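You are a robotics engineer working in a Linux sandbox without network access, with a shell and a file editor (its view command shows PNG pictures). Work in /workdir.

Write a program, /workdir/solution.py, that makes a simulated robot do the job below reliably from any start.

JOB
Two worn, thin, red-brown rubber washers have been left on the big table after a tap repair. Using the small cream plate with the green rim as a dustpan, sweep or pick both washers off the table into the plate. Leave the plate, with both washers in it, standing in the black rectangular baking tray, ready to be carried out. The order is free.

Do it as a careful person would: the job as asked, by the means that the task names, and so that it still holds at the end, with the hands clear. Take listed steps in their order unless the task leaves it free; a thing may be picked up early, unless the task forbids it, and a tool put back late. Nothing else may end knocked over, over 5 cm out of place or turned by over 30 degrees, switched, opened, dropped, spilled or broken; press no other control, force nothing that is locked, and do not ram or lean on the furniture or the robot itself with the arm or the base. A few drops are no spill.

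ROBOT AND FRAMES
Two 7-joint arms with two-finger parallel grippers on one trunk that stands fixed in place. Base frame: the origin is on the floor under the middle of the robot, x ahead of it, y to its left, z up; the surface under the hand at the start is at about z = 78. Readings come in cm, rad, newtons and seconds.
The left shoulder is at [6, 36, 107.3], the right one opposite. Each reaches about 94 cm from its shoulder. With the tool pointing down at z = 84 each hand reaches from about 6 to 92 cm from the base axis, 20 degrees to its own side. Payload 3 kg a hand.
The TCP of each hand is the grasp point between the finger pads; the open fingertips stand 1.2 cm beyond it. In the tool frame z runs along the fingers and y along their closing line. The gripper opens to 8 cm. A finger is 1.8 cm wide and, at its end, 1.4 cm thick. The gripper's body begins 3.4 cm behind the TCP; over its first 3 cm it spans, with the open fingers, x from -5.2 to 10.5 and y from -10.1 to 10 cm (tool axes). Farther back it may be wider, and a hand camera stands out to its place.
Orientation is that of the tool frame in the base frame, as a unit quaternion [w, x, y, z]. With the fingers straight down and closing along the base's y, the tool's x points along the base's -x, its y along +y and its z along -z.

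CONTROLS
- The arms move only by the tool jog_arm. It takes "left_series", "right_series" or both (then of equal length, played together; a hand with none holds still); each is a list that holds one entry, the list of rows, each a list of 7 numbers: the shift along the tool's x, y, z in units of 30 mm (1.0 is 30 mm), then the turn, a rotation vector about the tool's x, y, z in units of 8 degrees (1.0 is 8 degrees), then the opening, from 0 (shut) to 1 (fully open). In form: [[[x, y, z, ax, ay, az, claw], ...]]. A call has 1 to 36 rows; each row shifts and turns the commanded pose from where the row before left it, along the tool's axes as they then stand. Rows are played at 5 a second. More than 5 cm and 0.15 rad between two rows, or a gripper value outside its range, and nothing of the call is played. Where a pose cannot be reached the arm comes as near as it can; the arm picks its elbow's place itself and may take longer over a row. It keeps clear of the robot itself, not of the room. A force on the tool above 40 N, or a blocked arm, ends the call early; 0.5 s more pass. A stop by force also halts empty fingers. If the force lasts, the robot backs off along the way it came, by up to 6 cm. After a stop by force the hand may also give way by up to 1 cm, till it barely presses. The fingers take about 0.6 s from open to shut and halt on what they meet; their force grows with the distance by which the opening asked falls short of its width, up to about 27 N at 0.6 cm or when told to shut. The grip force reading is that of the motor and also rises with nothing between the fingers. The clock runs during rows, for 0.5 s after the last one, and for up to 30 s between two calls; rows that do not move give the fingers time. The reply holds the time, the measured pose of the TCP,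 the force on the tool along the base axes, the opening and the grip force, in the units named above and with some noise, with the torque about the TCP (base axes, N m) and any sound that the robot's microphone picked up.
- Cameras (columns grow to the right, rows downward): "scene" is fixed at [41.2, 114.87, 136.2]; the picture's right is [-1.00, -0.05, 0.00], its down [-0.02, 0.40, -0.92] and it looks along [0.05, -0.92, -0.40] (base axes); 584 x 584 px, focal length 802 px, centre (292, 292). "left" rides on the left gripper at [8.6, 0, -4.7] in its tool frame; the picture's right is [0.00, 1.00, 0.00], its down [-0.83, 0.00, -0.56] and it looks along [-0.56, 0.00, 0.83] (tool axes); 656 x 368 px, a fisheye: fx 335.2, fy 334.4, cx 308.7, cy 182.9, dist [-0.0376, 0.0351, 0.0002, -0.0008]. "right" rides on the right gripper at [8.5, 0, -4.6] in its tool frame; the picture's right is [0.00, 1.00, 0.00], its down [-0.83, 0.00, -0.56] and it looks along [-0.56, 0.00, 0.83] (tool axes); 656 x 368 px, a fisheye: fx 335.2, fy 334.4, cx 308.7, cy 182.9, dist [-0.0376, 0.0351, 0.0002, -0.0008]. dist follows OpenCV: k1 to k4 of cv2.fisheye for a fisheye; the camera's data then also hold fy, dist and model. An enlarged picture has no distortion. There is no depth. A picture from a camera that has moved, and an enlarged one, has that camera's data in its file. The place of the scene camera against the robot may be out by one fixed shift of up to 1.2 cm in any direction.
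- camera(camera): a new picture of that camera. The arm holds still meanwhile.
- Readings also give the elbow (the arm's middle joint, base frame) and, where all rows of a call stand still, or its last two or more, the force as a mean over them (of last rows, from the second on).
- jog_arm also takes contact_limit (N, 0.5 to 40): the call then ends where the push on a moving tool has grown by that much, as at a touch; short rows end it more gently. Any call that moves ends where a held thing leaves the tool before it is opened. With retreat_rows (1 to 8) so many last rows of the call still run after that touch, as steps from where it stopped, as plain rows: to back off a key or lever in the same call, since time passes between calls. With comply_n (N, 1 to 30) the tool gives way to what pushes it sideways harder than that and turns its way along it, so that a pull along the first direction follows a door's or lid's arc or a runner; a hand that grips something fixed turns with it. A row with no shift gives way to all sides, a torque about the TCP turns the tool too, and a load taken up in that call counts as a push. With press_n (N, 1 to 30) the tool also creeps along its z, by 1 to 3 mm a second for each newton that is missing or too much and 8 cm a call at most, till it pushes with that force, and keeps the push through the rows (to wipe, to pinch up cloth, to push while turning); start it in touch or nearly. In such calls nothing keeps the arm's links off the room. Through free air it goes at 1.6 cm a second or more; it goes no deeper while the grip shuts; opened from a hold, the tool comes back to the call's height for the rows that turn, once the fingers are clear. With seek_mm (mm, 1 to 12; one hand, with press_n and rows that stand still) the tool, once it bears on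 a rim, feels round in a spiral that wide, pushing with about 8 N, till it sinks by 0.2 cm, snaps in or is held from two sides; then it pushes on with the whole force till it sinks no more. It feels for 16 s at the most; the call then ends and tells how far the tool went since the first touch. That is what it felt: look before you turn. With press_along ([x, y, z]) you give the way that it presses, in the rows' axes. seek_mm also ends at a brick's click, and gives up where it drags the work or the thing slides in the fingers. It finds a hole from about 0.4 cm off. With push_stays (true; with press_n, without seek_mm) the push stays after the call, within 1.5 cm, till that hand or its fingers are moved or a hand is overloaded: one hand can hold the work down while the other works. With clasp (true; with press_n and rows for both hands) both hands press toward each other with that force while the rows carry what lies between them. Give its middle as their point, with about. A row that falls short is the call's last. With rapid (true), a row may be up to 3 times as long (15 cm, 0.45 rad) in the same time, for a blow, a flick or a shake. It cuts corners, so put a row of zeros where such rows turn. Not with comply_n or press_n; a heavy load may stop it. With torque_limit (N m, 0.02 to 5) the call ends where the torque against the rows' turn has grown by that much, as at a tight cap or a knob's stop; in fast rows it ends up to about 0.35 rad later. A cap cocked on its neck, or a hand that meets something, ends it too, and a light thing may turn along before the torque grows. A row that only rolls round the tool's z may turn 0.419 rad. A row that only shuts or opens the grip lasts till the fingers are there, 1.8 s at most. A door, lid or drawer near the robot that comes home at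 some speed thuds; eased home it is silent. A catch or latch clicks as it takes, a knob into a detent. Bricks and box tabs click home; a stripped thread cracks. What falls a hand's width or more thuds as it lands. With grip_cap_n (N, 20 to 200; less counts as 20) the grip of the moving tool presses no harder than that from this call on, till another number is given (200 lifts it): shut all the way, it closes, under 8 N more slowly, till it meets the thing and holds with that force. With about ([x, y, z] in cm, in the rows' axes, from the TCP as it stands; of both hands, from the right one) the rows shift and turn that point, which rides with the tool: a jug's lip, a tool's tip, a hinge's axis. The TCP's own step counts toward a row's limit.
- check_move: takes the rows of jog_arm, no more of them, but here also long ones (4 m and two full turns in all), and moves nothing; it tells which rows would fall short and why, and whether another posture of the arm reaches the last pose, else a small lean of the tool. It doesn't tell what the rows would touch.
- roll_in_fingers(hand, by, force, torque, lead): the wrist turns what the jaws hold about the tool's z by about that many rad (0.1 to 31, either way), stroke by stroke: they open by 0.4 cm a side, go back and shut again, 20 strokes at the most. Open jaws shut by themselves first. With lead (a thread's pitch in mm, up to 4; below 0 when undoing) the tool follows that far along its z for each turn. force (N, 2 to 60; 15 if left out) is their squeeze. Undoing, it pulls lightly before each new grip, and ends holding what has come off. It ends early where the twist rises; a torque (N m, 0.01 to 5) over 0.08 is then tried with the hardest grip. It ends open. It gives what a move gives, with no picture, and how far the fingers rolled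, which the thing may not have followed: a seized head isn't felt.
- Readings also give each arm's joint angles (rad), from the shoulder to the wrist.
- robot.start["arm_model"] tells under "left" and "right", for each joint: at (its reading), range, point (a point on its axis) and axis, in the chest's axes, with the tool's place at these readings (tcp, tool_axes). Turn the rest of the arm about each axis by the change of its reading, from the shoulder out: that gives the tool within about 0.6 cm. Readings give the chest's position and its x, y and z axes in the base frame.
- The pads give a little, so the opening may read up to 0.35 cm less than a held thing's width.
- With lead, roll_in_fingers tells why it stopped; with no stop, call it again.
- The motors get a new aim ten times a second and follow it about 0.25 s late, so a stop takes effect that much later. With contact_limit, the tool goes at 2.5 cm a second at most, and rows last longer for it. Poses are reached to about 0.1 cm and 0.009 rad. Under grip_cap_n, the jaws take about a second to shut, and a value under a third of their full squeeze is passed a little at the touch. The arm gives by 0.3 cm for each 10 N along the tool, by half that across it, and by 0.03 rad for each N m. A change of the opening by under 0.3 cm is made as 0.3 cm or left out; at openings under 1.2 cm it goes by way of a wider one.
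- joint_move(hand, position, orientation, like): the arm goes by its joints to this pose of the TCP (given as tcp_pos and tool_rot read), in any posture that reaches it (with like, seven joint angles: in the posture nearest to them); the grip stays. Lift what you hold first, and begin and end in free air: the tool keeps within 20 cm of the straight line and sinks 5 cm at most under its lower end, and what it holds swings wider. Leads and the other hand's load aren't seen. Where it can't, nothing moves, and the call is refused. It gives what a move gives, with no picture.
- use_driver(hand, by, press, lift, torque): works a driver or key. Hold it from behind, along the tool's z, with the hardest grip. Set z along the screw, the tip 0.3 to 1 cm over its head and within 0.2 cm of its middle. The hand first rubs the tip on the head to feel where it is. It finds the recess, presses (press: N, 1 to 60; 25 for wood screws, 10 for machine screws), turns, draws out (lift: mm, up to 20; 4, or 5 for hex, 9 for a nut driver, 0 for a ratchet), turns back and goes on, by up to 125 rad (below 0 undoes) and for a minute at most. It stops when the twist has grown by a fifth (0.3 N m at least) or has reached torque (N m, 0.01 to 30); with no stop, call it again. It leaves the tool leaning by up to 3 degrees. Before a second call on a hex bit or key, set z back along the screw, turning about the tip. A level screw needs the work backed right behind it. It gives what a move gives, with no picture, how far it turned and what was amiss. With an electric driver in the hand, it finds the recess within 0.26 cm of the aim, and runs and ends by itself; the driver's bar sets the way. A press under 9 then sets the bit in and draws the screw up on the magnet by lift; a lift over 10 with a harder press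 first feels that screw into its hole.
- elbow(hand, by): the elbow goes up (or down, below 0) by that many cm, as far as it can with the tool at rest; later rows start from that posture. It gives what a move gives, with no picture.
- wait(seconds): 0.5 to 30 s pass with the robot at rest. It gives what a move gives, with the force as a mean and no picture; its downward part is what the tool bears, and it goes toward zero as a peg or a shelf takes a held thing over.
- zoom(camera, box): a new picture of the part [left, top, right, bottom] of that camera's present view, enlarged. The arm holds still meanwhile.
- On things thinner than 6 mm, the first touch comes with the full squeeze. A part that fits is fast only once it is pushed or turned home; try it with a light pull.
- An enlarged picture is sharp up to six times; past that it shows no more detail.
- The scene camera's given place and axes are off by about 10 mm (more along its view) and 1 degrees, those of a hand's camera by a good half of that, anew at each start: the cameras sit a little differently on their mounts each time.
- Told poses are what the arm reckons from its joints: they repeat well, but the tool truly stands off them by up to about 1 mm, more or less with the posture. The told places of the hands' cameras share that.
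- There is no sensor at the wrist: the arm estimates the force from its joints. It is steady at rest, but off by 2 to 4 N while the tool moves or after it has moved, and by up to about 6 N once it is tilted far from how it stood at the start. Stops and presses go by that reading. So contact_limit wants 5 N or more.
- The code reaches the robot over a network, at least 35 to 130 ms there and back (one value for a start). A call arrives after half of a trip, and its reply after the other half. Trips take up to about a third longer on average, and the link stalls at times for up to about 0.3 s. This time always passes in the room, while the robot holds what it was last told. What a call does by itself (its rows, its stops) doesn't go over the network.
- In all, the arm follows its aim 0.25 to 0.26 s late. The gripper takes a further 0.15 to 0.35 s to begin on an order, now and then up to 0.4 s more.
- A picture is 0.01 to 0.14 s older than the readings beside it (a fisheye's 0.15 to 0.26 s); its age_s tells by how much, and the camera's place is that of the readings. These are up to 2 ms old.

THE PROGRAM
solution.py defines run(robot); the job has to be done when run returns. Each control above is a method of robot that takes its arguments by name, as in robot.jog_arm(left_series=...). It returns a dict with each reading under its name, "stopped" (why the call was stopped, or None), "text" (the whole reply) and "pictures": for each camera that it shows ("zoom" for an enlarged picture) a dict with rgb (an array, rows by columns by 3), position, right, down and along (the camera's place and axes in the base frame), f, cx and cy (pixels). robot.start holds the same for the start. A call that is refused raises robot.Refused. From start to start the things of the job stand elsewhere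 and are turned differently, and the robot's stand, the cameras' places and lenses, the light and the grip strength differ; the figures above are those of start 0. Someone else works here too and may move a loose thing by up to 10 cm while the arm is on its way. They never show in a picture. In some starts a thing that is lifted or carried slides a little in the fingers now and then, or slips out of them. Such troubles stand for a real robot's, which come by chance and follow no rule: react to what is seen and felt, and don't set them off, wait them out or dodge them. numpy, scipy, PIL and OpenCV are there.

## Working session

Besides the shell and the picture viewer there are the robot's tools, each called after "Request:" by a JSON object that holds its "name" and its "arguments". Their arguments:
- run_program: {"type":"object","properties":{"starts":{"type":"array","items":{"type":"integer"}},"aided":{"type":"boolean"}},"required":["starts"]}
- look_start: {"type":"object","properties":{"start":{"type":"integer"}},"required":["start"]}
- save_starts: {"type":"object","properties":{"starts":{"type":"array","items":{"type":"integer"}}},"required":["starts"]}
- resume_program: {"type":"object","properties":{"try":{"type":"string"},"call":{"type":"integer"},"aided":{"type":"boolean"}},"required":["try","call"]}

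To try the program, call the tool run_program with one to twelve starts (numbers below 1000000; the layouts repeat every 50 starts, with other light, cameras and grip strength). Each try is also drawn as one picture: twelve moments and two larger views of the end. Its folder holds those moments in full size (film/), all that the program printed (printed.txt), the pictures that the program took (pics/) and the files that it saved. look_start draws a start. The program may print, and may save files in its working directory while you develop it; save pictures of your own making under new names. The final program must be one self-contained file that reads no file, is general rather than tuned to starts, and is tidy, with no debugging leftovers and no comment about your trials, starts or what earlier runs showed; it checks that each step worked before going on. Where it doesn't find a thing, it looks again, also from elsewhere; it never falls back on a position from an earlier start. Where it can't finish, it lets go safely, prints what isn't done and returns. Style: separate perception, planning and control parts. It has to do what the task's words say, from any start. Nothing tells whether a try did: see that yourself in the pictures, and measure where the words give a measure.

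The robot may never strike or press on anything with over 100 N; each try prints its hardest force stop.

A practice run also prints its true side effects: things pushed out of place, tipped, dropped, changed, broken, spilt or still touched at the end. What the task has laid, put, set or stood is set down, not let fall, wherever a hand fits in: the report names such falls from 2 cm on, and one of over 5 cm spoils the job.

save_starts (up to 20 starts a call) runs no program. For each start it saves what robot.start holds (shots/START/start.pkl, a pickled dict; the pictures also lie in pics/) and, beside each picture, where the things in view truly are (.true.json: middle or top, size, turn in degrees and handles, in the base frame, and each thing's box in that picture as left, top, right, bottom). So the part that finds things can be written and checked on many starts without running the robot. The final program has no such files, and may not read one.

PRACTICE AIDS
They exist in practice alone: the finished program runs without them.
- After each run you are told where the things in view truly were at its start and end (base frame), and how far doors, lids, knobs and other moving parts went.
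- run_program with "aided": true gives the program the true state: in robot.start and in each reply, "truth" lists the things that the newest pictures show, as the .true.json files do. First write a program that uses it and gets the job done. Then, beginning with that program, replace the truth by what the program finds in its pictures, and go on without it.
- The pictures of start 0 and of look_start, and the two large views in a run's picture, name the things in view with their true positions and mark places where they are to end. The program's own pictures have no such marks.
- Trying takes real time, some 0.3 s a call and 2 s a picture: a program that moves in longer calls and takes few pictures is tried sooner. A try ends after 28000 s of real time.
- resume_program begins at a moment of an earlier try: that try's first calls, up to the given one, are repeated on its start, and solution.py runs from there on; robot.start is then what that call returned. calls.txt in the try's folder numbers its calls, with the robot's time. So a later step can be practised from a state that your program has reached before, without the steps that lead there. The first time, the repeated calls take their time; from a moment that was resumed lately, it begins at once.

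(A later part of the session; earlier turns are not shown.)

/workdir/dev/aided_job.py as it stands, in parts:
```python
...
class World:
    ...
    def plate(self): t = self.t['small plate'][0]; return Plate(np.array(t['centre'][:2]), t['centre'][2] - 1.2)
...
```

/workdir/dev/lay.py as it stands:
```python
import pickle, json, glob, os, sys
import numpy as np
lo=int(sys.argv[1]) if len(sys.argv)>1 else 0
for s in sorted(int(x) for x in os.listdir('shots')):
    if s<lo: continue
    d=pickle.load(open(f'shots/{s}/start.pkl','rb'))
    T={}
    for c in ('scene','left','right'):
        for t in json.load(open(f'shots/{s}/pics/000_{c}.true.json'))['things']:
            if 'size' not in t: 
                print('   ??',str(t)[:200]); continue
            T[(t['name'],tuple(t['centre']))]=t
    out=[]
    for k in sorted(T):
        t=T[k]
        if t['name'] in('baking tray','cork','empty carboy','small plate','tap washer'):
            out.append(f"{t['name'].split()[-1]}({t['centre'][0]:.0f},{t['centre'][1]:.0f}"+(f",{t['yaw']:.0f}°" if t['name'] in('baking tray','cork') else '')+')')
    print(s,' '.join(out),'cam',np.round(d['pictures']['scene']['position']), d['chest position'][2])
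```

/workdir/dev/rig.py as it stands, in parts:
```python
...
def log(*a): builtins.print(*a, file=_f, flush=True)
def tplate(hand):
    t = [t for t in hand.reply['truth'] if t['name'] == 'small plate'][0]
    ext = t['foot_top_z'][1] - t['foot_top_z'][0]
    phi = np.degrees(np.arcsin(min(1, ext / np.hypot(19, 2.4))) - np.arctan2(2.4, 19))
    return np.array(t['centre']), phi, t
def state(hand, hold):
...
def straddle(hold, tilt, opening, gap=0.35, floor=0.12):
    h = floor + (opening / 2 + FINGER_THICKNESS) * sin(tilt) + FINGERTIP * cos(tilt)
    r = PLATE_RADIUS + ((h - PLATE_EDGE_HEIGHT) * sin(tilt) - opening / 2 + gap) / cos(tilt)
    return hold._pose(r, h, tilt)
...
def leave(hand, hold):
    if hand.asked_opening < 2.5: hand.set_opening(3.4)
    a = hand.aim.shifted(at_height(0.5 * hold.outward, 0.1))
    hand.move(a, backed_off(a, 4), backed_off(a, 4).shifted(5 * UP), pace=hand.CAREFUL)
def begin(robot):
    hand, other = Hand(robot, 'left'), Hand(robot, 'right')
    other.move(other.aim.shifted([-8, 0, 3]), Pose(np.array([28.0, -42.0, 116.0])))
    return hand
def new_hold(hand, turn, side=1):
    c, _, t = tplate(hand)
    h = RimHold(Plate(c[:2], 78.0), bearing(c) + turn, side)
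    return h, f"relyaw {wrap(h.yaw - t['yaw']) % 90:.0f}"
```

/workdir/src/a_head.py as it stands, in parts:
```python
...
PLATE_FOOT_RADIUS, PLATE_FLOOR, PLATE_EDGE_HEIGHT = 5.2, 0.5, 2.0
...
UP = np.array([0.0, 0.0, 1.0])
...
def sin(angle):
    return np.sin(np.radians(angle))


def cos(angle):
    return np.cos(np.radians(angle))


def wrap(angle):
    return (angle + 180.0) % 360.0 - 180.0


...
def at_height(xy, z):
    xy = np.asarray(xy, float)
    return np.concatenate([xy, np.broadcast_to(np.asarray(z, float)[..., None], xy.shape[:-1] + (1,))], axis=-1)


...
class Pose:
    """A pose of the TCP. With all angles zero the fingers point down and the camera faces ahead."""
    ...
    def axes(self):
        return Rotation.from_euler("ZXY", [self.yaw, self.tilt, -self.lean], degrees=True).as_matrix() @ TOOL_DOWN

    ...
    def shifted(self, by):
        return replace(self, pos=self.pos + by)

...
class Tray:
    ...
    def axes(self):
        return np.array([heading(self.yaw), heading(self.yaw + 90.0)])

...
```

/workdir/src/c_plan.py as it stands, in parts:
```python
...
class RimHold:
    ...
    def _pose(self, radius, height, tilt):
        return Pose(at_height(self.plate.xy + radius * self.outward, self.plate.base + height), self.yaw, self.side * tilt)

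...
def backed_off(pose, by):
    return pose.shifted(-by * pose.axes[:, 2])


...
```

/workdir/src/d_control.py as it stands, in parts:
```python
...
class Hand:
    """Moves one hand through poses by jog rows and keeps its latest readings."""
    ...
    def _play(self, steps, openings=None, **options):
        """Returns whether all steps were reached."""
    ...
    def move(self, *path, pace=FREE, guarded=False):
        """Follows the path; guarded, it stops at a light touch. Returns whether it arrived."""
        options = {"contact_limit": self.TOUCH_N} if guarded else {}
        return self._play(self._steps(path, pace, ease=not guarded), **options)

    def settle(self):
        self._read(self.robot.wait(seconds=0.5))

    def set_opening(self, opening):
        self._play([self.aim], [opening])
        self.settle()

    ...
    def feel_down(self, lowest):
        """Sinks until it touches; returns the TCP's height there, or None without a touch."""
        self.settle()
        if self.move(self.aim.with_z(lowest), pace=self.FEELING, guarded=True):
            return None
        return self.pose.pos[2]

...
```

```bash
cd /workdir && cat > dev/e6.py <<'EOF'
LIP = 15.0
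def turned(hold, roll, r, z):
    arm = r + PLATE_FOOT_RADIUS
    return arm * cos(roll) - z * sin(roll) - PLATE_FOOT_RADIUS, arm * sin(roll) + z * cos(roll)
def flush(hold, roll, s):
    r, z = turned(hold, roll, 9.5 - (s - 1.2) * cos(LIP), 2.18 - (s - 1.2) * sin(LIP))
    return hold._pose(r, z, 90 - LIP - roll)
def wedge(hold, roll, tilt, s):
    beta = 75 - roll - tilt
    w = 0.44 / cos(beta) + (s - 0.44 * sin(beta)) * np.tan(np.radians(beta))
    r, z = turned(hold, roll, 9.5, 2.0)
    p = hold._pose(r - w / 2 * cos(tilt), z + w / 2 * sin(tilt), tilt)
    return p.shifted((s - 1.2) * p.axes[:, 2])
def presser(hold, roll, lift=0.0, near=0.0):
    r, z = turned(hold, roll, -7.6, 2.15)
    yaw = hold.yaw - 90 * hold.side
    return Pose(at_height(hold.plate.xy + r * hold.outward, hold.plate.base + z + 1.2 + lift), near + wrap(yaw - near))
def q(h): return str(np.round(h.reply[f'{h.side}_joint angles'], 1).tolist())
def run(robot):
    hand, other = Hand(robot, 'left'), Hand(robot, 'right')
    for turn, S in ((20, 2.0), (0, 2.3)):
        hold, info = new_hold(hand, turn, -1)
        out = []
        def go(h, *p, **k):
            ok = h.move(*p, **k)
            if not ok: out.append('!!' + h.side + str([l for l in h.reply['text'].split('\n') if 'reach' in l or 'stopped' in l]))
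            return ok
        pre = backed_off(flush(hold, 24.5, S), 4.0)
        hand.set_opening(3.0); other.set_opening(3.0)
        go(hand, pre.shifted(at_height(5 * hold.outward, 8)), pre)
        go(other, presser(hold, 0, 12), presser(hold, 0, 1.0)); out.append(q(hand) + q(other))
        for roll in (0, 8, 16, 23):
            go(other, presser(hold, roll), pace=other.SLOW); hand.settle(); out.append(f"φ{tplate(hand)[1]:.1f} F{other.reply['right_contact_force']}")
        other._play([other.aim] * 6, press_n=10, push_stays=True); hand.settle()
        out.append(f"pressed z{other.pose.pos[2]:.2f} aim{other.aim.pos[2]:.2f} F{other.reply['right_contact_force']} {tplate(hand)[2]['centre']} tilt{tplate(hand)[2]['tilt']}" + state(hand, hold))
        go(hand, flush(hold, 24.5, S), pace=hand.SLOW, guarded=True); out.append(state(hand, hold))
        hand.set_opening(0); out.append(state(hand, hold) + f"G{hand.reply['left_grip_force']} F{hand.reply['left_contact_force']}")
        robot.camera(camera='left'); robot.camera(camera='right')
        other.settle(); other.aim = other.pose
        go(other, presser(hold, 0, 4), pace=other.CAREFUL); go(other, presser(hold, 0, 14).shifted(at_height(-8 * hold.outward, 0))); hand.settle(); out.append('off' + state(hand, hold))
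        go(hand, hand.aim.shifted(3.5 * UP), pace=hand.CAREFUL); out.append(f"AIR tilt{tplate(hand)[2]['tilt']} w{hand.opening} {tplate(hand)[2]['foot_top_z']}")
        go(hand, flush(hold, 24.5, S), pace=hand.SLOW); out.append(state(hand, hold))
        for roll, tilt in ((20, 49), (15, 44), (11, 39), (8, 35), (5, 31), (2.5, 28), (0, 25)):
            ok = go(hand, wedge(hold, roll, tilt, S), pace=hand.SLOW); out.append(state(hand, hold))
            if not ok: break
        log('turn', turn, '\n   '.join(out))
        leave(hand, hold)
EOF
cat src/a_head.py src/c_plan.py src/d_control.py dev/rig.py dev/e6.py > solution.py
```

```text
(no output)
```

Request:
{"name": "run_program", "arguments": {"starts": [0,3], "aided": true}}

```text
start 0: the program ran to its end; ended at 108 s after 74 calls; force stops 0; side effects: none; picture: runs/011_start0/film.png
truly, at the start (base frame, cm): tap washer middle [57.6, 4.8, 78.1], turned -25.0 degrees; small plate middle [37.0, -21.6, 79.2], turned -133.0 degrees; tap washer middle [63.8, -14.4, 78.1], turned 45.0 degrees; baking tray middle [73.0, 16.0, 79.2], turned -53.0 degrees; empty carboy middle [72.4, -40.0, 103.0], turned 103.0 degrees; cork middle [65.7, -9.1, 79.2], turned 45.0 degrees; carboy cap middle [72.8, -41.7, 127.0], turned 45.0 degrees
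truly, at the end (base frame, cm): tap washer middle [57.6, 4.8, 78.1], turned -25.0 degrees; small plate middle [36.9, -21.9, 79.2], turned -136.0 degrees; tap washer middle [63.8, -14.4, 78.1], turned 45.0 degrees; baking tray middle [73.0, 16.0, 79.2], turned -53.0 degrees; cork middle [65.7, -9.1, 79.2], turned 45.0 degrees; empty carboy middle [72.4, -40.0, 103.0], turned 103.0 degrees; glass stopper middle [86.0, -32.5, 84.7], turned 45.0 degrees

start 3: the program ran to its end; ended at 136 s after 77 calls; force stops 4, the hardest at 52 N; side effects: none; picture: runs/011_start3/film.png
truly, at the start (base frame, cm): tap washer middle [59.1, 3.5, 78.1], turned -56.0 degrees; small plate middle [37.5, -18.9, 79.2], turned -28.0 degrees; tap washer middle [47.2, 13.4, 78.1], turned -137.0 degrees; baking tray middle [81.2, 12.6, 79.2], turned -122.0 degrees; cork middle [65.7, -9.1, 79.2], turned 45.0 degrees; empty carboy middle [72.4, -40.0, 103.0], turned 103.0 degrees; glass stopper middle [86.0, -32.5, 84.7], turned 45.0 degrees; disc player plug middle [85.2, 42.1, 81.2], turned 45.0 degrees; toy drone middle [94.3, -27.1, 79.5], turned 49.0 degrees
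truly, at the end (base frame, cm): tap washer middle [59.1, 3.5, 78.1], turned -56.0 degrees; small plate middle [42.1, -14.8, 79.2], turned -37.0 degrees; tap washer middle [47.2, 13.4, 78.1], turned -137.0 degrees; baking tray middle [81.2, 12.6, 79.2], turned -122.0 degrees; cork middle [65.7, -9.1, 79.2], turned 45.0 degrees; empty carboy middle [72.4, -40.0, 103.0], turned 103.0 degrees; glass stopper middle [86.0, -32.5, 84.7], turned 45.0 degrees
```

```bash
cd /workdir && cat runs/011_start0/log.txt; echo; cat runs/011_start3/log.txt; ls runs/011_start0/pics
```

```text
turn 20 [0.5, 0.6, 0.3, 1.9, 0.9, 1.0, -0.7][-0.8, -0.8, 1.6, 3.0, 1.5, 0.8, -1.4]
   φ0.0 F[-1.8, -2.8, 4.6]
   φ7.3 F[-1.1, -2.3, 5.8]
   φ13.3 F[0.6, 0.2, 6.6]
   φ18.5 F[-2.4, -0.4, 8.4]
   pressed z80.31 aim80.24 F[-1.7, -1.5, 8.9] [36.5, -22.3, 81.0] tilt21[φ22 θ50 w3.0 s-2.20 g0.7 d-0.9]
   [φ22 θ50 w3.0 s1.84 g0.7 d-0.8]
   [φ24 θ50 w0.5 s1.88 g0.0 d-0.9]G26.9 F[1.8, 2.7, -1.7]
   !!right["right hand out of reach, approached as far as the arm can: row 2 (row 2: the arm would meet the robot's body; short by 0.8 cm and 0.0 rad)"]
   off[φ24 θ50 w0.4 s1.92 g0.0 d-1.0]
   AIR tilt23 w0.42 [80.0, 89.8]
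   [φ23 θ50 w0.4 s1.93 g-0.0 d-1.0]
   [φ21 θ51 w0.5 s2.02 g0.1 d-0.7]
   [φ17 θ46 w0.8 s1.87 g0.2 d-0.6]
   [φ12 θ41 w1.1 s1.87 g0.1 d-0.4]
   [φ9 θ37 w1.4 s1.93 g0.1 d-0.3]
   [φ7 θ33 w1.6 s1.92 g0.0 d-0.1]
   [φ4 θ31 w1.9 s1.83 g0.1 d-0.1]
   [φ2 θ28 w2.1 s1.95 g-0.0 d-0.0]
turn 0 [0.6, 0.8, 0.2, 1.5, 0.7, 1.3, -0.7][-0.7, -1.3, 1.7, 3.0, 1.7, 1.3, -1.0]
   φ0.0 F[-1.7, -1.3, 7.2]
   φ8.6 F[0.6, -0.3, 5.2]
   φ16.8 F[0.2, -0.2, 4.1]
   φ23.6 F[-1.2, -1.4, 5.8]
   pressed z80.15 aim80.24 F[-4.0, -0.8, 9.7] [36.2, -22.2, 81.3] tilt26[φ33 θ50 w3.0 s-1.67 g2.8 d-1.0]
   [φ33 θ50 w3.0 s2.36 g2.8 d-1.0]
   [φ32 θ50 w0.4 s2.45 g1.3 d-0.9]G27.2 F[2.5, 1.4, -1.3]
   !!right['right hand out of reach, approached as far as the arm can: row 2 (row 2: joint 4 at its end (1 is at the shoulder); short by 1.7 cm and 0.0 rad)']
   off[φ31 θ50 w0.4 s2.40 g1.3 d-1.0]
   AIR tilt23 w0.38 [79.1, 90.8]
   [φ30 θ50 w0.4 s2.44 g1.3 d-1.1]
   [φ27 θ51 w0.5 s2.46 g1.1 d-0.7]
   [φ20 θ45 w0.8 s2.56 g0.7 d-0.5]
   [φ15 θ41 w1.1 s2.52 g0.3 d-0.3]
   [φ11 θ37 w1.4 s2.48 g0.1 d-0.1]
   [φ8 θ33 w1.6 s2.41 g-0.1 d-0.0]
   [φ5 θ31 w1.8 s2.22 g-0.0 d-0.1]
   [φ3 θ29 w2.0 s1.99 g-0.0 d-0.1]

turn 20 !!right['right hand out of reach, approached as far as the arm can: row 2 (row 2: the arm would meet the other arm; short by 1.0 cm and 0.035 rad)']
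   [0.4, 0.5, 0.3, 2.0, 1.0, 1.0, -0.7][0.3, 0.1, 0.1, 2.2, -0.0, 0.8, 0.4]
   !!right['right hand out of reach, approached as far as the arm can: row 28 (row 28: the arm would meet the other arm; short by 0.3 cm and 0.0 rad)']
   φ0.0 F[0.9, 1.2, -0.1]
   !!right['right hand out of reach, approached as far as the arm can: row 1 (row 1: the arm would meet the other arm; short by 0.3 cm and 0.017 rad)']
   φ0.0 F[0.6, 1.0, -0.2]
   !!right['right hand out of reach, approached as far as the arm can: row 1 (row 1: the arm would meet the other arm; short by 0.3 cm and 0.0 rad)']
   φ0.0 F[0.8, 1.3, -0.2]
   !!right['right hand out of reach, approached as far as the arm can: row 1 (row 1: the arm would meet the other arm; short by 0.3 cm and 0.0 rad)']
   φ0.0 F[0.8, 1.1, -0.2]
   pressed z97.19 aim97.19 F[0.6, 0.7, 0.6] [37.5, -18.9, 79.2] tilt0[φ0 θ51 w3.0 s-4.19 g-4.5 d0.0]
   !!left['stopped in row 1 (left hand): the arm was blocked (arm near the other arm); the commanded pose is now the measured one']
   [φ0 θ51 w3.0 s-4.19 g-4.5 d0.0]
   [φ0 θ51 w0.0 s-4.17 g-6.0 d0.0]G19.9 F[-1.4, -1.5, -0.6]
   !!right['stopped in row 11 (right hand): the force on the tool passed its limit at 52 N (the readings are from after the stop) (hand on the other arm); the commanded pose is now the measured one']
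   !!right['stopped in row 5 (right hand): the force on the tool passed its limit at 40 N (the readings are from after the stop); the commanded pose is now the measured one']
   off[φ0 θ45 w0.0 s-1.90 g-6.7 d0.0]
   AIR tilt0 w0.0 [78.0, 80.4]
   [φ0 θ45 w0.0 s2.19 g-6.8 d0.0]
   [φ0 θ44 w0.0 s2.40 g-5.8 d0.0]
   [φ0 θ39 w0.0 s2.32 g-4.7 d0.0]
   [φ0 θ34 w0.0 s2.50 g-4.0 d0.0]
   [φ0 θ30 w0.0 s2.49 g-4.0 d0.1]
   [φ30 θ25 w0.0 s8.41 g0.0 d1.1]
   [φ29 θ22 w0.0 s8.35 g-0.6 d1.1]
   [φ26 θ20 w0.0 s8.18 g-1.4 d1.2]
turn 0 !!left['stopped in row 4 (left hand): the arm was blocked (arm near the other arm); the commanded pose is now the measured one']
   !!right['right hand out of reach, approached as far as the arm can: row 2 (row 2: the arm would meet the other arm; short by 0.9 cm and 0.017 rad)']
   [0.6, 0.6, 0.3, 2.1, 0.5, 0.5, -0.4][0.3, -0.2, 0.1, 2.7, 0.1, 0.7, -0.1]
   !!right['right hand out of reach, approached as far as the arm can: row 18 (row 18: the arm would meet the other arm; short by 0.3 cm and 0.0 rad)']
   φ0.0 F[0.9, 0.6, -0.2]
   !!right['right hand out of reach, approached as far as the arm can: row 18 (row 18: the arm would meet the other arm; short by 0.3 cm and 0.0 rad)']
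   φ0.0 F[0.9, 0.3, -0.3]
   !!right['right hand out of reach, approached as far as the arm can: row 19 (row 19: the arm would meet the other arm; short by 0.3 cm and 0.0 rad)']
   φ0.0 F[0.8, 0.5, -0.2]
   !!right['right hand out of reach, approached as far as the arm can: row 18 (row 18: the arm would meet the other arm; short by 0.3 cm and 0.0 rad)']
   φ0.0 F[0.9, 0.3, -0.3]
   pressed z93.20 aim94.57 F[2.1, 0.0, 1.5] [39.2, -16.9, 79.2] tilt0[φ0 θ23 w3.0 s0.35 g-3.6 d0.1]
   !!left["stopped in row 1 (left hand): the force on the tool changed by as much as was asked; the commanded pose now lies on the row's line, as far along as the tool got"]
   [φ0 θ23 w3.0 s0.35 g-3.5 d0.1]
   [φ0 θ23 w0.0 s0.51 g-5.0 d0.1]G21.0 F[-2.9, -0.8, -8.2]
   !!right['right hand out of reach, approached as far as the arm can: row 3 (row 3: the arm would meet the other arm; short by 1.0 cm and 0.017 rad)']
   !!right['right hand out of reach, approached as far as the arm can: row 1 (row 1: the arm would meet the other arm; short by 0.8 cm and 0.017 rad)']
   off[φ0 θ22 w0.0 s0.59 g-5.1 d0.1]
   !!left['stopped in row 4 (left hand): the force on the tool passed its limit at 46 N (the readings are from after the stop) (hand on the other arm); the commanded pose is now the measured one']
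   AIR tilt0 w0.0 [78.0, 80.4]
   [φ0 θ51 w0.0 s0.68 g-6.0 d0.1]
   [φ0 θ50 w0.0 s0.81 g-4.9 d0.1]
   [φ0 θ45 w0.0 s0.83 g-3.8 d0.1]
   [φ0 θ39 w0.0 s1.06 g-2.9 d0.1]
   [φ3 θ36 w0.0 s1.78 g-2.3 d0.2]
   [φ26 θ31 w0.0 s6.19 g1.5 d0.9]
   [φ36 θ28 w0.0 s7.81 g2.8 d1.2]
   [φ38 θ25 w0.0 s8.26 g2.7 d1.1]
000_left.json
000_left.png
000_right.json
000_right.png
000_scene.json
000_scene.png
025_left.json
025_left.png
026_right.json
026_right.png
071_left.json
071_left.png
072_right.json
072_right.png
```

View /workdir/runs/011_start0/film.png

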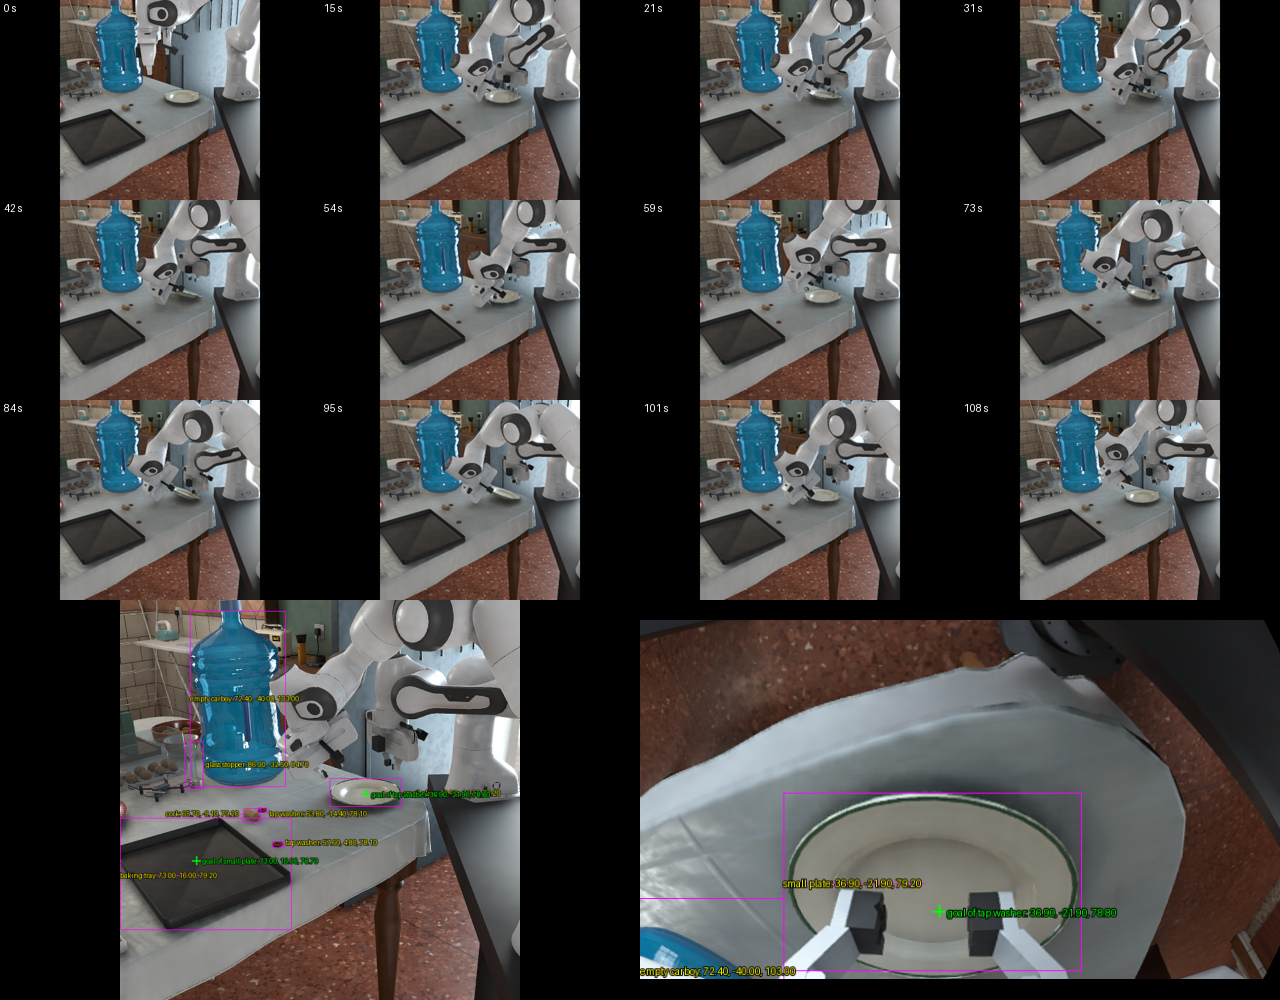

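```bash
cd /workdir && python3 - <<'EOF'
import re
s=open('dev/rig.py').read()
s=s.replace("    phi = np.degrees(np.arcsin(min(1, ext / np.hypot(19, 2.4))) - np.arctan2(2.4, 19))\n","    phi = t['tilt']\n")
open('dev/rig.py','w').write(s)
EOF
cat > dev/e7.py <<'EOF'
def turned(roll, r, z):
    arm = r + PLATE_FOOT_RADIUS
    return arm * cos(roll) - z * sin(roll) - PLATE_FOOT_RADIUS, arm * sin(roll) + z * cos(roll)
def hooked(hold, roll, tilt, w, s=1.9):
    r, z = turned(roll, 9.3, 2.0)
    p = hold._pose(r - w / 2 * cos(tilt), z + w / 2 * sin(tilt), tilt)
    return p.shifted((s - 1.2) * p.axes[:, 2])
def run(robot):
    hand = begin(robot)
    for tilt, w0 in ((5, 5.6), (8, 5.2), (12, 4.8), (17, 4.4)):
        hold, info = new_hold(hand, -30, 1)
        out = []
        def go(*p, **k):
            ok = hand.move(*p, **k)
            if not ok: out.append('!!' + str([l[:90] for l in hand.reply['text'].split('\n') if 'reach' in l or 'stopped' in l]))
            return ok
        g = straddle(hold, tilt, w0, gap=0.5, floor=0.0)
        hand.set_opening(w0)
        go(backed_off(g, 4).shifted(4 * UP), backed_off(g, 3))
        go(g.shifted(0.7 * UP), pace=hand.SLOW, guarded=True)
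        z = hand.feel_down(g.pos[2] - 0.8); hand.settle()
        out.append(f"touch {z} nominal {g.pos[2]:.2f} F{hand.reply['left_contact_force']}" + state(hand, hold))
        go(hand.aim.shifted(at_height(-0.5 * hold.outward, 0)), pace=hand.SLOW); out.append(state(hand, hold))
        hand._play([hand.aim] * 6, np.linspace(w0 - 0.4, 2.0, 6)); hand.set_opening(0); out.append('shut' + state(hand, hold) + f"G{hand.reply['left_grip_force']} F{hand.reply['left_contact_force']} z{hand.pose.pos[2]:.2f}")
        if hand.opening > 0.3:
            for roll, t in ((3, tilt + 3), (6, max(tilt + 5, 18)), (10, 27), (15, 36), (20, 44), (24, 50)):
                w = np.interp(roll + t, (5, 25, 35, 50, 75), (3.8, 2.8, 2.1, 1.3, 0.45))
                ok = go(hooked(hold, roll, t, w), pace=hand.SLOW); out.append(state(hand, hold))
                if not ok: break
            if ok:
                for roll, t in ((15, 38), (8, 27), (3, 18), (0, 12)):
                    w = np.interp(roll + t, (5, 25, 35, 50, 75), (3.8, 2.8, 2.1, 1.3, 0.45))
                    ok = go(hooked(hold, roll, t, w), pace=hand.SLOW); out.append('v' + state(hand, hold))
                    if not ok: break
        log('tilt', tilt, ' '.join(out))
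        hand.set_opening(5.0)
        leave(hand, hold)
    z = robot.zoom(camera='left', box=[330, 220, 480, 368])
EOF
cat src/a_head.py src/c_plan.py src/d_control.py dev/rig.py dev/e7.py > solution.py; python3 dev/lay.py | cut -c1-150
```

```text
0 tray(73,16,-53°) cork(66,-9,45°) carboy(72,-40) plate(37,-22) washer(58,5) washer(64,-14) cam [ 41. 115. 136.] 107.3
1 tray(81,14,136°) cork(73,-9,45°) carboy(80,-40) plate(49,-22) washer(54,-3) washer(68,4) cam [143. -18. 108.] 107.29
2 tray(82,16,126°) cork(69,-13,45°) carboy(76,-44) plate(52,-20) washer(47,3) washer(62,9) cam [139. -26. 111.] 107.3
3 tray(81,13,-122°) cork(66,-9,45°) carboy(72,-40) plate(38,-19) washer(47,13) washer(59,4) cam [ 97.  78. 122.] 107.32
4 tray(80,18,-41°) cork(66,-9,45°) carboy(72,-40) plate(35,-13) washer(57,3) washer(59,8) cam [144. -24. 111.] 107.31
5 tray(84,9,-139°) cork(66,-9,45°) carboy(72,-40) plate(40,-15) washer(46,2) washer(60,3) cam [ 11. -74. 107.] 107.3
6 tray(84,14,-45°) cork(66,-9,45°) carboy(72,-40) plate(44,-10) washer(59,2) washer(66,-4) cam [145.  -6. 125.] 107.31
7 tray(78,18,142°) cork(66,-9,45°) carboy(72,-40) plate(39,-22) washer(58,-8) washer(61,4) cam [140.  18. 127.] 107.3
8 tray(79,9,121°) cork(66,-16,45°) carboy(72,-47) plate(45,-31) washer(53,-20) washer(62,-1) cam [ 67.  78. 123.] 107.31
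9 tray(72,21,143°) cork(66,-9,45°) carboy(72,-40) plate(41,-11) washer(58,2) washer(63,1) cam [ 16.  82. 110.] 107.31
10 tray(64,28,0°) cork(68,5,90°) carboy(94,-12) plate(57,-26) washer(45,-1) washer(56,12) cam [ 14.  75. 126.] 107.3
11 tray(81,16,45°) cork(66,-9,45°) carboy(72,-40) plate(39,-10) washer(46,9) washer(57,8) cam [134. -28. 116.] 107.3
12 tray(79,16,52°) cork(66,-9,45°) carboy(72,-40) plate(38,-11) washer(57,8) washer(58,-2) cam [ 31.  89. 107.] 107.31
13 tray(78,14,141°) cork(69,-13,45°) carboy(76,-44) plate(36,-16) washer(55,1) washer(69,-4) cam [142. -11. 121.] 107.3
14 tray(82,12,51°) cork(66,-9,45°) carboy(72,-40) plate(36,-19) washer(46,11) washer(55,8) cam [ 66.  91. 111.] 107.31
15 tray(77,15,120°) cork(66,-9,45°) carboy(72,-40) plate(38,-23) washer(48,5) washer(58,6) cam [ 22. -79. 129.] 107.29
   ?? {'name': 'disc player cord', 'centre': [94.0, 50.9, 89.5], 'corners': [[89.9, 58.9, 87.8], [89.1, 37.6, 79.7], [96.6, 39.6, 78.3], [99.7, 53.0, 
   ?? {'name': 'disc player cord', 'centre': [94.0, 50.9, 89.5], 'corners': [[89.9, 58.9, 87.8], [89.1, 37.6, 79.7], [96.6, 39.6, 78.3], [99.7, 53.0, 
   ?? {'name': 'disc player cord', 'centre': [94.0, 50.9, 89.5], 'corners': [[89.9, 58.9, 87.8], [89.1, 37.6, 79.7], [96.6, 39.6, 78.3], [99.7, 53.0, 
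16 tray(71,19,-44°) cork(66,-9,45°) carboy(72,-40) plate(37,-26) washer(45,2) washer(58,8) cam [ 69.  79. 130.] 107.31
17 tray(81,6,-131°) cork(66,-16,45°) carboy(72,-47) plate(40,-24) washer(46,-1) washer(63,-7) cam [  3. 106. 120.] 107.29
18 tray(80,28,-50°) cork(69,-6,45°) carboy(76,-36) plate(46,-20) washer(62,5) washer(73,5) cam [ 10. -75. 111.] 107.3
19 tray(74,23,139°) cork(66,-9,45°) carboy(72,-40) plate(41,-24) washer(58,9) washer(59,-2) cam [ 16. 119. 124.] 107.3
   ?? {'name': 'disc player cord', 'centre': [94.0, 50.9, 89.5], 'corners': [[89.9, 58.9, 87.8], [89.1, 37.6, 79.7], [96.6, 39.6, 78.3], [99.7, 53.0, 
   ?? {'name': 'disc player cord', 'centre': [94.0, 50.9, 89.5], 'corners': [[89.9, 58.9, 87.8], [89.1, 37.6, 79.7], [96.6, 39.6, 78.3], [99.7, 53.0, 
   ?? {'name': 'disc player cord', 'centre': [94.0, 50.9, 89.5], 'corners': [[89.9, 58.9, 87.8], [89.1, 37.6, 79.7], [96.6, 39.6, 78.3], [99.7, 53.0, 
20 tray(75,21,-134°) cork(66,-9,45°) carboy(72,-40) plate(44,-10) washer(57,-2) washer(64,2) cam [ 12.  73. 125.] 107.29
21 tray(44,58,10°) cork(53,35,90°) carboy(80,18) plate(50,6) washer(31,24) washer(34,40) cam [ 85. 102. 121.] 107.31
22 tray(82,9,37°) cork(66,-9,45°) carboy(72,-40) plate(45,-17) washer(60,-7) washer(61,14) cam [ 12. -69. 114.] 107.29
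23 tray(38,60,-17°) cork(53,35,90°) carboy(80,18) plate(45,5) washer(37,32) washer(38,40) cam [  9. 117. 121.] 107.29
24 tray(54,62,-91°) cork(53,35,90°) carboy(80,18) plate(33,21) washer(37,42) washer(47,34) cam [-11. 112. 112.] 107.29
25 tray(77,20,-48°) cork(69,-6,45°) carboy(76,-36) plate(40,-5) washer(61,12) washer(64,-2) cam [137. -12. 118.] 107.32
26 tray(85,15,-47°) cork(66,-9,45°) carboy(72,-40) plate(40,-24) washer(43,9) washer(59,4) cam [138.  20. 117.] 107.31
   ?? {'name': 'disc player cord', 'centre': [94.0, 43.8, 89.5], 'corners': [[89.9, 51.9, 87.8], [89.1, 30.5, 79.7], [96.6, 32.5, 78.3], [99.7, 45.9, 
   ?? {'name': 'speaker lead', 'centre': [97.8, 48.2, 117.0], 'corners': [[95.7, 46.6, 115.1], [95.9, 46.2, 111.7], [103.9, 52.8, 121.6], [103.9, 52.8
   ?? {'name': 'disc player cord', 'centre': [94.0, 43.8, 89.5], 'corners': [[89.9, 51.9, 87.8], [89.1, 30.5, 79.7], [96.6, 32.5, 78.3], [99.7, 45.9, 
   ?? {'name': 'speaker lead', 'centre': [97.8, 48.2, 117.0], 'corners': [[95.7, 46.6, 115.1], [95.9, 46.2, 111.7], [103.9, 52.8, 121.6], [103.9, 52.8
   ?? {'name': 'disc player cord', 'centre': [94.0, 43.8, 89.5], 'corners': [[89.9, 51.9, 87.8], [89.1, 30.5, 79.7], [96.6, 32.5, 78.3], [99.7, 45.9, 
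   ?? {'name': 'speaker lead', 'centre': [97.8, 48.2, 117.0], 'corners': [[95.7, 46.6, 115.1], [95.9, 46.2, 111.7], [103.9, 52.8, 121.6], [103.9, 52.8
27 tray(71,16,46°) cork(66,-16,45°) carboy(72,-47) plate(47,-23) washer(44,2) washer(57,0) cam [ 18. -74. 121.] 107.32
28 tray(75,28,-134°) cork(69,-6,45°) carboy(76,-36) plate(46,-5) washer(65,-2) washer(65,6) cam [139.  11. 128.] 107.31
   ?? {'name': 'disc player cord', 'centre': [94.0, 50.9, 89.5], 'corners': [[89.9, 59.0, 87.8], [89.1, 37.6, 79.7], [96.6, 39.6, 78.3], [99.7, 53.0, 
   ?? {'name': 'disc player cord', 'centre': [94.0, 50.9, 89.5], 'corners': [[89.9, 59.0, 87.8], [89.1, 37.6, 79.7], [96.6, 39.6, 78.3], [99.7, 53.0, 
   ?? {'name': 'disc player cord', 'centre': [94.0, 50.9, 89.5], 'corners': [[89.9, 59.0, 87.8], [89.1, 37.6, 79.7], [96.6, 39.6, 78.3], [99.7, 53.0, 
29 tray(78,21,-34°) cork(66,-9,45°) carboy(72,-40) plate(41,-4) washer(56,-10) washer(68,-3) cam [172.  13. 144.] 107.31
```

Request:
{"name": "run_program", "arguments": {"starts": [0,3], "aided": true}}

```text
start 0: the program ran to its end; ended at 134 s after 74 calls; force stops 1, the hardest at 71 N; side effects: none; picture: runs/012_start0/film.png
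truly, at the start (base frame, cm): tap washer middle [57.6, 4.8, 78.1], turned -25.0 degrees; small plate middle [37.0, -21.6, 79.2], turned -133.0 degrees; tap washer middle [63.8, -14.4, 78.1], turned 45.0 degrees; baking tray middle [73.0, 16.0, 79.2], turned -53.0 degrees; empty carboy middle [72.4, -40.0, 103.0], turned 103.0 degrees; cork middle [65.7, -9.1, 79.2], turned 45.0 degrees; carboy cap middle [72.8, -41.7, 127.0], turned 45.0 degrees
truly, at the end (base frame, cm): tap washer middle [57.6, 4.8, 78.1], turned -25.0 degrees; small plate middle [45.4, -24.2, 79.2], turned -122.0 degrees; tap washer middle [63.8, -14.4, 78.1], turned 45.0 degrees; baking tray middle [73.0, 16.0, 79.2], turned -53.0 degrees; cork middle [65.7, -9.1, 79.2], turned 45.0 degrees; empty carboy middle [72.4, -40.0, 103.0], turned 103.0 degrees

start 3: the program ran to its end; ended at 141 s after 77 calls; force stops 1, the hardest at 85 N; side effects: none; picture: runs/012_start3/film.png
truly, at the start (base frame, cm): tap washer middle [59.1, 3.5, 78.1], turned -56.0 degrees; small plate middle [37.5, -18.9, 79.2], turned -28.0 degrees; tap washer middle [47.2, 13.4, 78.1], turned -137.0 degrees; baking tray middle [81.2, 12.6, 79.2], turned -122.0 degrees; cork middle [65.7, -9.1, 79.2], turned 45.0 degrees; empty carboy middle [72.4, -40.0, 103.0], turned 103.0 degrees; glass stopper middle [86.0, -32.5, 84.7], turned 45.0 degrees; disc player plug middle [85.2, 42.1, 81.2], turned 45.0 degrees; toy drone middle [94.3, -27.1, 79.5], turned 49.0 degrees
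truly, at the end (base frame, cm): tap washer middle [59.1, 3.5, 78.1], turned -56.0 degrees; small plate middle [42.6, -19.3, 79.2], turned -31.0 degrees; tap washer middle [47.2, 13.4, 78.1], turned -137.0 degrees; baking tray middle [81.2, 12.6, 79.2], turned -122.0 degrees; cork middle [65.7, -9.1, 79.2], turned 45.0 degrees
```

```bash
cd /workdir && cat runs/012_start0/log.txt; echo; cat runs/012_start3/log.txt; ls runs/012_start0/pics
```

```text
tilt 5 touch 79.74 nominal 79.56 F[0.7, -1.2, 2.3][φ21 θ5 w5.6 s6.31 g6.8 d-4.9] [φ20 θ5 w5.6 s6.13 g6.6 d-5.2] shut[φ24 θ5 w0.0 s7.19 g1.9 d-3.0]G21.5 F[0.8, -1.0, 3.1] z79.70
tilt 8 touch 79.76 nominal 79.75 F[1.2, -1.5, -0.7][φ0 θ8 w5.3 s1.78 g0.5 d0.0] [φ0 θ8 w5.3 s1.81 g-0.0 d0.0] shut[φ3 θ9 w2.4 s2.34 g-0.9 d-0.4]G23.5 F[1.7, -0.8, 3.2] z80.07 [φ6 θ13 w1.8 s2.68 g-1.3 d0.5] [φ10 θ19 w1.2 s3.16 g-1.5 d0.9] [φ16 θ28 w0.7 s3.88 g-1.1 d1.2] [φ17 θ36 w0.5 s4.01 g-0.9 d1.1] [φ9 θ44 w0.5 s4.06 g-0.8 d0.5] [φ3 θ50 w0.5 s4.09 g-0.8 d0.1] v[φ15 θ38 w0.5 s4.05 g-0.8 d1.1] v[φ15 θ28 w0.7 s3.87 g-1.2 d1.5] v[φ10 θ21 w1.1 s3.38 g-1.5 d1.1] v[φ8 θ16 w1.4 s3.04 g-1.6 d1.1]
tilt 12 touch 80.03 nominal 79.96 F[1.0, -1.0, -0.4][φ0 θ13 w4.7 s1.64 g0.5 d0.0] [φ0 θ13 w4.7 s1.72 g0.0 d0.0] shut[φ0 θ14 w2.7 s1.42 g-0.3 d-0.8]G25.2 F[0.3, -1.1, -0.4] z80.21 [φ2 θ16 w2.5 s1.52 g-0.1 d-0.6] [φ4 θ18 w2.2 s1.48 g-0.3 d-0.6] !!['stopped in row 8 (left hand): the held thing left the tool; the commanded pose is now the '] [φ0 θ26 w0.0 s-0.94 g-0.5 d-2.4]
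tilt 17 touch 80.26 nominal 80.20 F[0.4, -0.4, 0.9][φ0 θ17 w4.4 s1.48 g0.6 d0.0] [φ0 θ17 w4.4 s1.62 g0.1 d0.0] shut[φ0 θ18 w2.4 s1.31 g-0.2 d-0.8]G26.4 F[-0.1, -2.0, 1.8] z80.37 [φ1 θ21 w2.1 s1.29 g-0.2 d-0.8] [φ4 θ23 w1.8 s1.31 g-0.2 d-0.9] !!['stopped in row 5 (left hand): the held thing left the tool; the commanded pose is now the '] [φ2 θ27 w0.2 s-0.42 g-0.6 d-2.1]

tilt 5 touch 79.62 nominal 79.56 F[-2.0, -1.1, 0.0][φ0 θ5 w5.6 s1.84 g0.5 d0.0] [φ0 θ5 w5.6 s1.89 g-0.0 d0.0] shut[φ3 θ7 w2.6 s2.18 g-0.9 d-0.7]G28.3 F[-1.5, -0.3, 7.6] z80.04 [φ6 θ10 w2.0 s2.50 g-1.2 d0.2] [φ10 θ19 w1.2 s3.15 g-1.5 d0.7] [φ15 θ28 w0.7 s3.66 g-1.3 d1.2] [φ17 θ35 w0.5 s3.97 g-1.0 d1.1] [φ9 θ44 w0.5 s3.99 g-0.9 d0.5] [φ3 θ50 w0.5 s4.02 g-0.9 d-0.0] v[φ15 θ38 w0.5 s4.04 g-0.9 d1.1] v[φ15 θ28 w0.6 s3.88 g-1.2 d1.4] v[φ10 θ21 w1.1 s3.34 g-1.6 d1.3] v[φ8 θ17 w1.4 s3.11 g-1.6 d1.1]
tilt 8 touch 79.84 nominal 79.75 F[-1.4, -0.2, 0.3][φ0 θ8 w5.3 s1.71 g0.6 d0.0] [φ0 θ8 w5.3 s1.77 g0.1 d0.0] shut[φ0 θ9 w3.1 s1.53 g-0.3 d-0.8]G26.1 F[-0.2, 0.8, 3.1] z80.03 [φ2 θ12 w2.8 s1.63 g-0.3 d-0.5] [φ5 θ19 w2.2 s1.57 g-0.2 d-0.6] !!['stopped in row 8 (left hand): the held thing left the tool; the commanded pose is now the '] [φ0 θ26 w0.0 s-0.74 g-1.0 d-2.0]
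tilt 12 touch 80.02 nominal 79.96 F[-2.0, 1.0, 0.2][φ0 θ12 w4.7 s1.64 g0.5 d0.0] [φ0 θ12 w4.8 s1.71 g0.1 d0.0] shut[φ0 θ13 w2.8 s1.43 g-0.3 d-0.7]G26.5 F[-1.6, -0.6, 2.9] z80.20 [φ2 θ16 w2.5 s1.52 g-0.2 d-0.5] [φ5 θ18 w2.2 s1.57 g-0.2 d-0.6] !!['stopped in row 8 (left hand): the held thing left the tool; the commanded pose is now the '] [φ0 θ26 w0.0 s-0.92 g-0.5 d-2.4]
tilt 17 touch 80.3 nominal 80.20 F[-0.3, 0.1, 0.2][φ0 θ17 w4.4 s1.45 g0.6 d0.0] [φ0 θ17 w4.4 s1.58 g0.1 d0.0] shut[φ1 θ18 w2.4 s1.49 g-0.2 d-0.8]G27.3 F[-2.5, -0.6, 2.9] z80.47 [φ1 θ20 w2.2 s1.36 g-0.3 d-0.6] [φ4 θ23 w1.9 s1.38 g-0.3 d-0.7] !!['stopped in row 5 (left hand): the held thing left the tool; the commanded pose is now the '] [φ0 θ27 w0.0 s-0.84 g-0.9 d-2.2]
000_left.json
000_left.png
000_right.json
000_right.png
000_scene.json
000_scene.png
095_zoom.json
095_zoom.png
```

```bash
cd /workdir && head -c 2500 runs/012_start0/calls.txt; echo ...; grep -n -i "stop" runs/012_start0/calls.txt runs/012_start3/calls.txt | cut -c1-300
```

```text
1 3.2 s jog_arm
2 4.4 s jog_arm
3 5.7 s wait
4 10.8 s jog_arm
5 12.6 s jog_arm
6 13.7 s wait
7 16.2 s jog_arm
8 17.3 s wait
9 18.3 s jog_arm
10 20.8 s jog_arm
11 22.0 s jog_arm
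12 23.1 s wait
13 24.3 s jog_arm
14 25.4 s wait
15 27.9 s jog_arm
16 29.2 s jog_arm
17 30.3 s wait
18 32.0 s jog_arm
19 33.8 s jog_arm
20 34.9 s wait
21 37.5 s jog_arm
22 38.6 s wait
23 39.6 s jog_arm
24 46.7 s jog_arm
25 52.3 s jog_arm
26 53.4 s wait
27 55.3 s jog_arm
28 57.3 s jog_arm
29 59.8 s jog_arm
30 62.2 s jog_arm
31 64.5 s jog_arm
32 66.3 s jog_arm
33 69.3 s jog_arm
34 72.1 s jog_arm
35 74.5 s jog_arm
36 76.3 s jog_arm
37 77.5 s jog_arm
38 78.7 s wait
39 81.1 s jog_arm
40 82.4 s jog_arm
41 83.5 s wait
42 84.7 s jog_arm
43 86.5 s jog_arm
44 87.7 s wait
45 90.2 s jog_arm
46 91.4 s wait
47 92.4 s jog_arm
48 94.8 s jog_arm
49 95.7 s jog_arm
50 96.9 s wait
51 98.7 s jog_arm
52 100.6 s jog_arm
53 102.6 s jog_arm
54 104.0 s jog_arm
55 105.1 s wait
56 107.5 s jog_arm
57 108.5 s jog_arm
58 109.7 s wait
59 111.3 s jog_arm
60 113.3 s jog_arm
61 114.4 s wait
62 116.9 s jog_arm
63 118.0 s wait
64 119.0 s jog_arm
65 121.5 s jog_arm
66 122.8 s jog_arm
67 124.0 s wait
68 125.7 s jog_arm
69 127.4 s jog_arm
70 129.0 s jog_arm
71 130.4 s jog_arm
72 131.5 s wait
73 133.9 s jog_arm
74 134.2 s zoom
...
```

View /workdir/runs/012_start3/film.png

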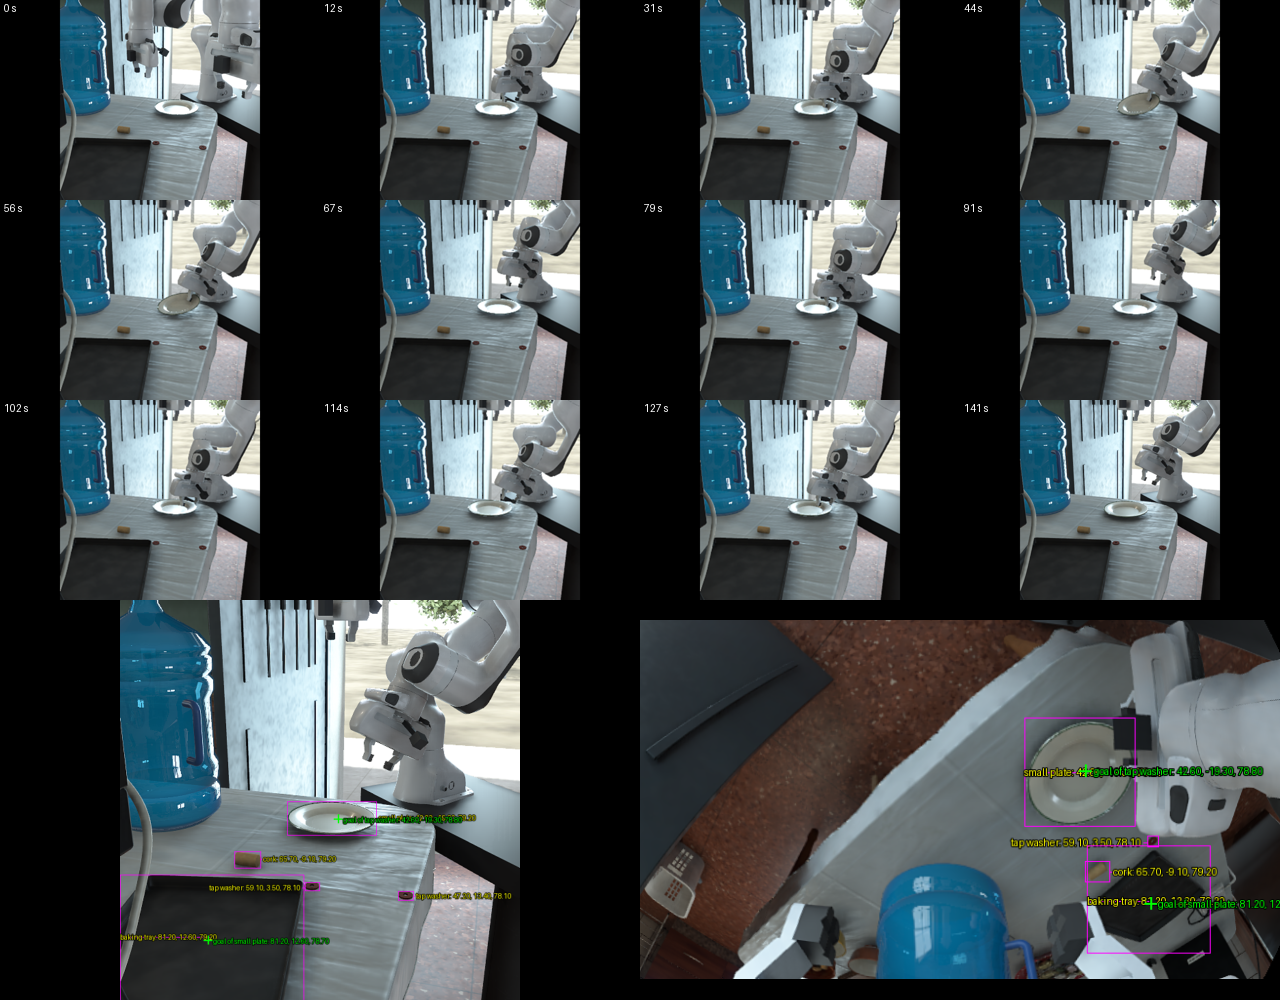

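View /workdir/runs/012_start3/pics/095_zoom.png

```text
The path /workdir/runs/012_start3/pics/095_zoom.png does not exist. Please provide a valid path.
```

```bash
cd /workdir && ls runs/012_start3/pics runs/012_start0/pics
```

```text
runs/012_start0/pics:
000_left.json
000_left.png
000_right.json
000_right.png
000_scene.json
000_scene.png
095_zoom.json
095_zoom.png

runs/012_start3/pics:
000_left.json
000_left.png
000_right.json
000_right.png
000_scene.json
000_scene.png
098_zoom.json
098_zoom.png
```

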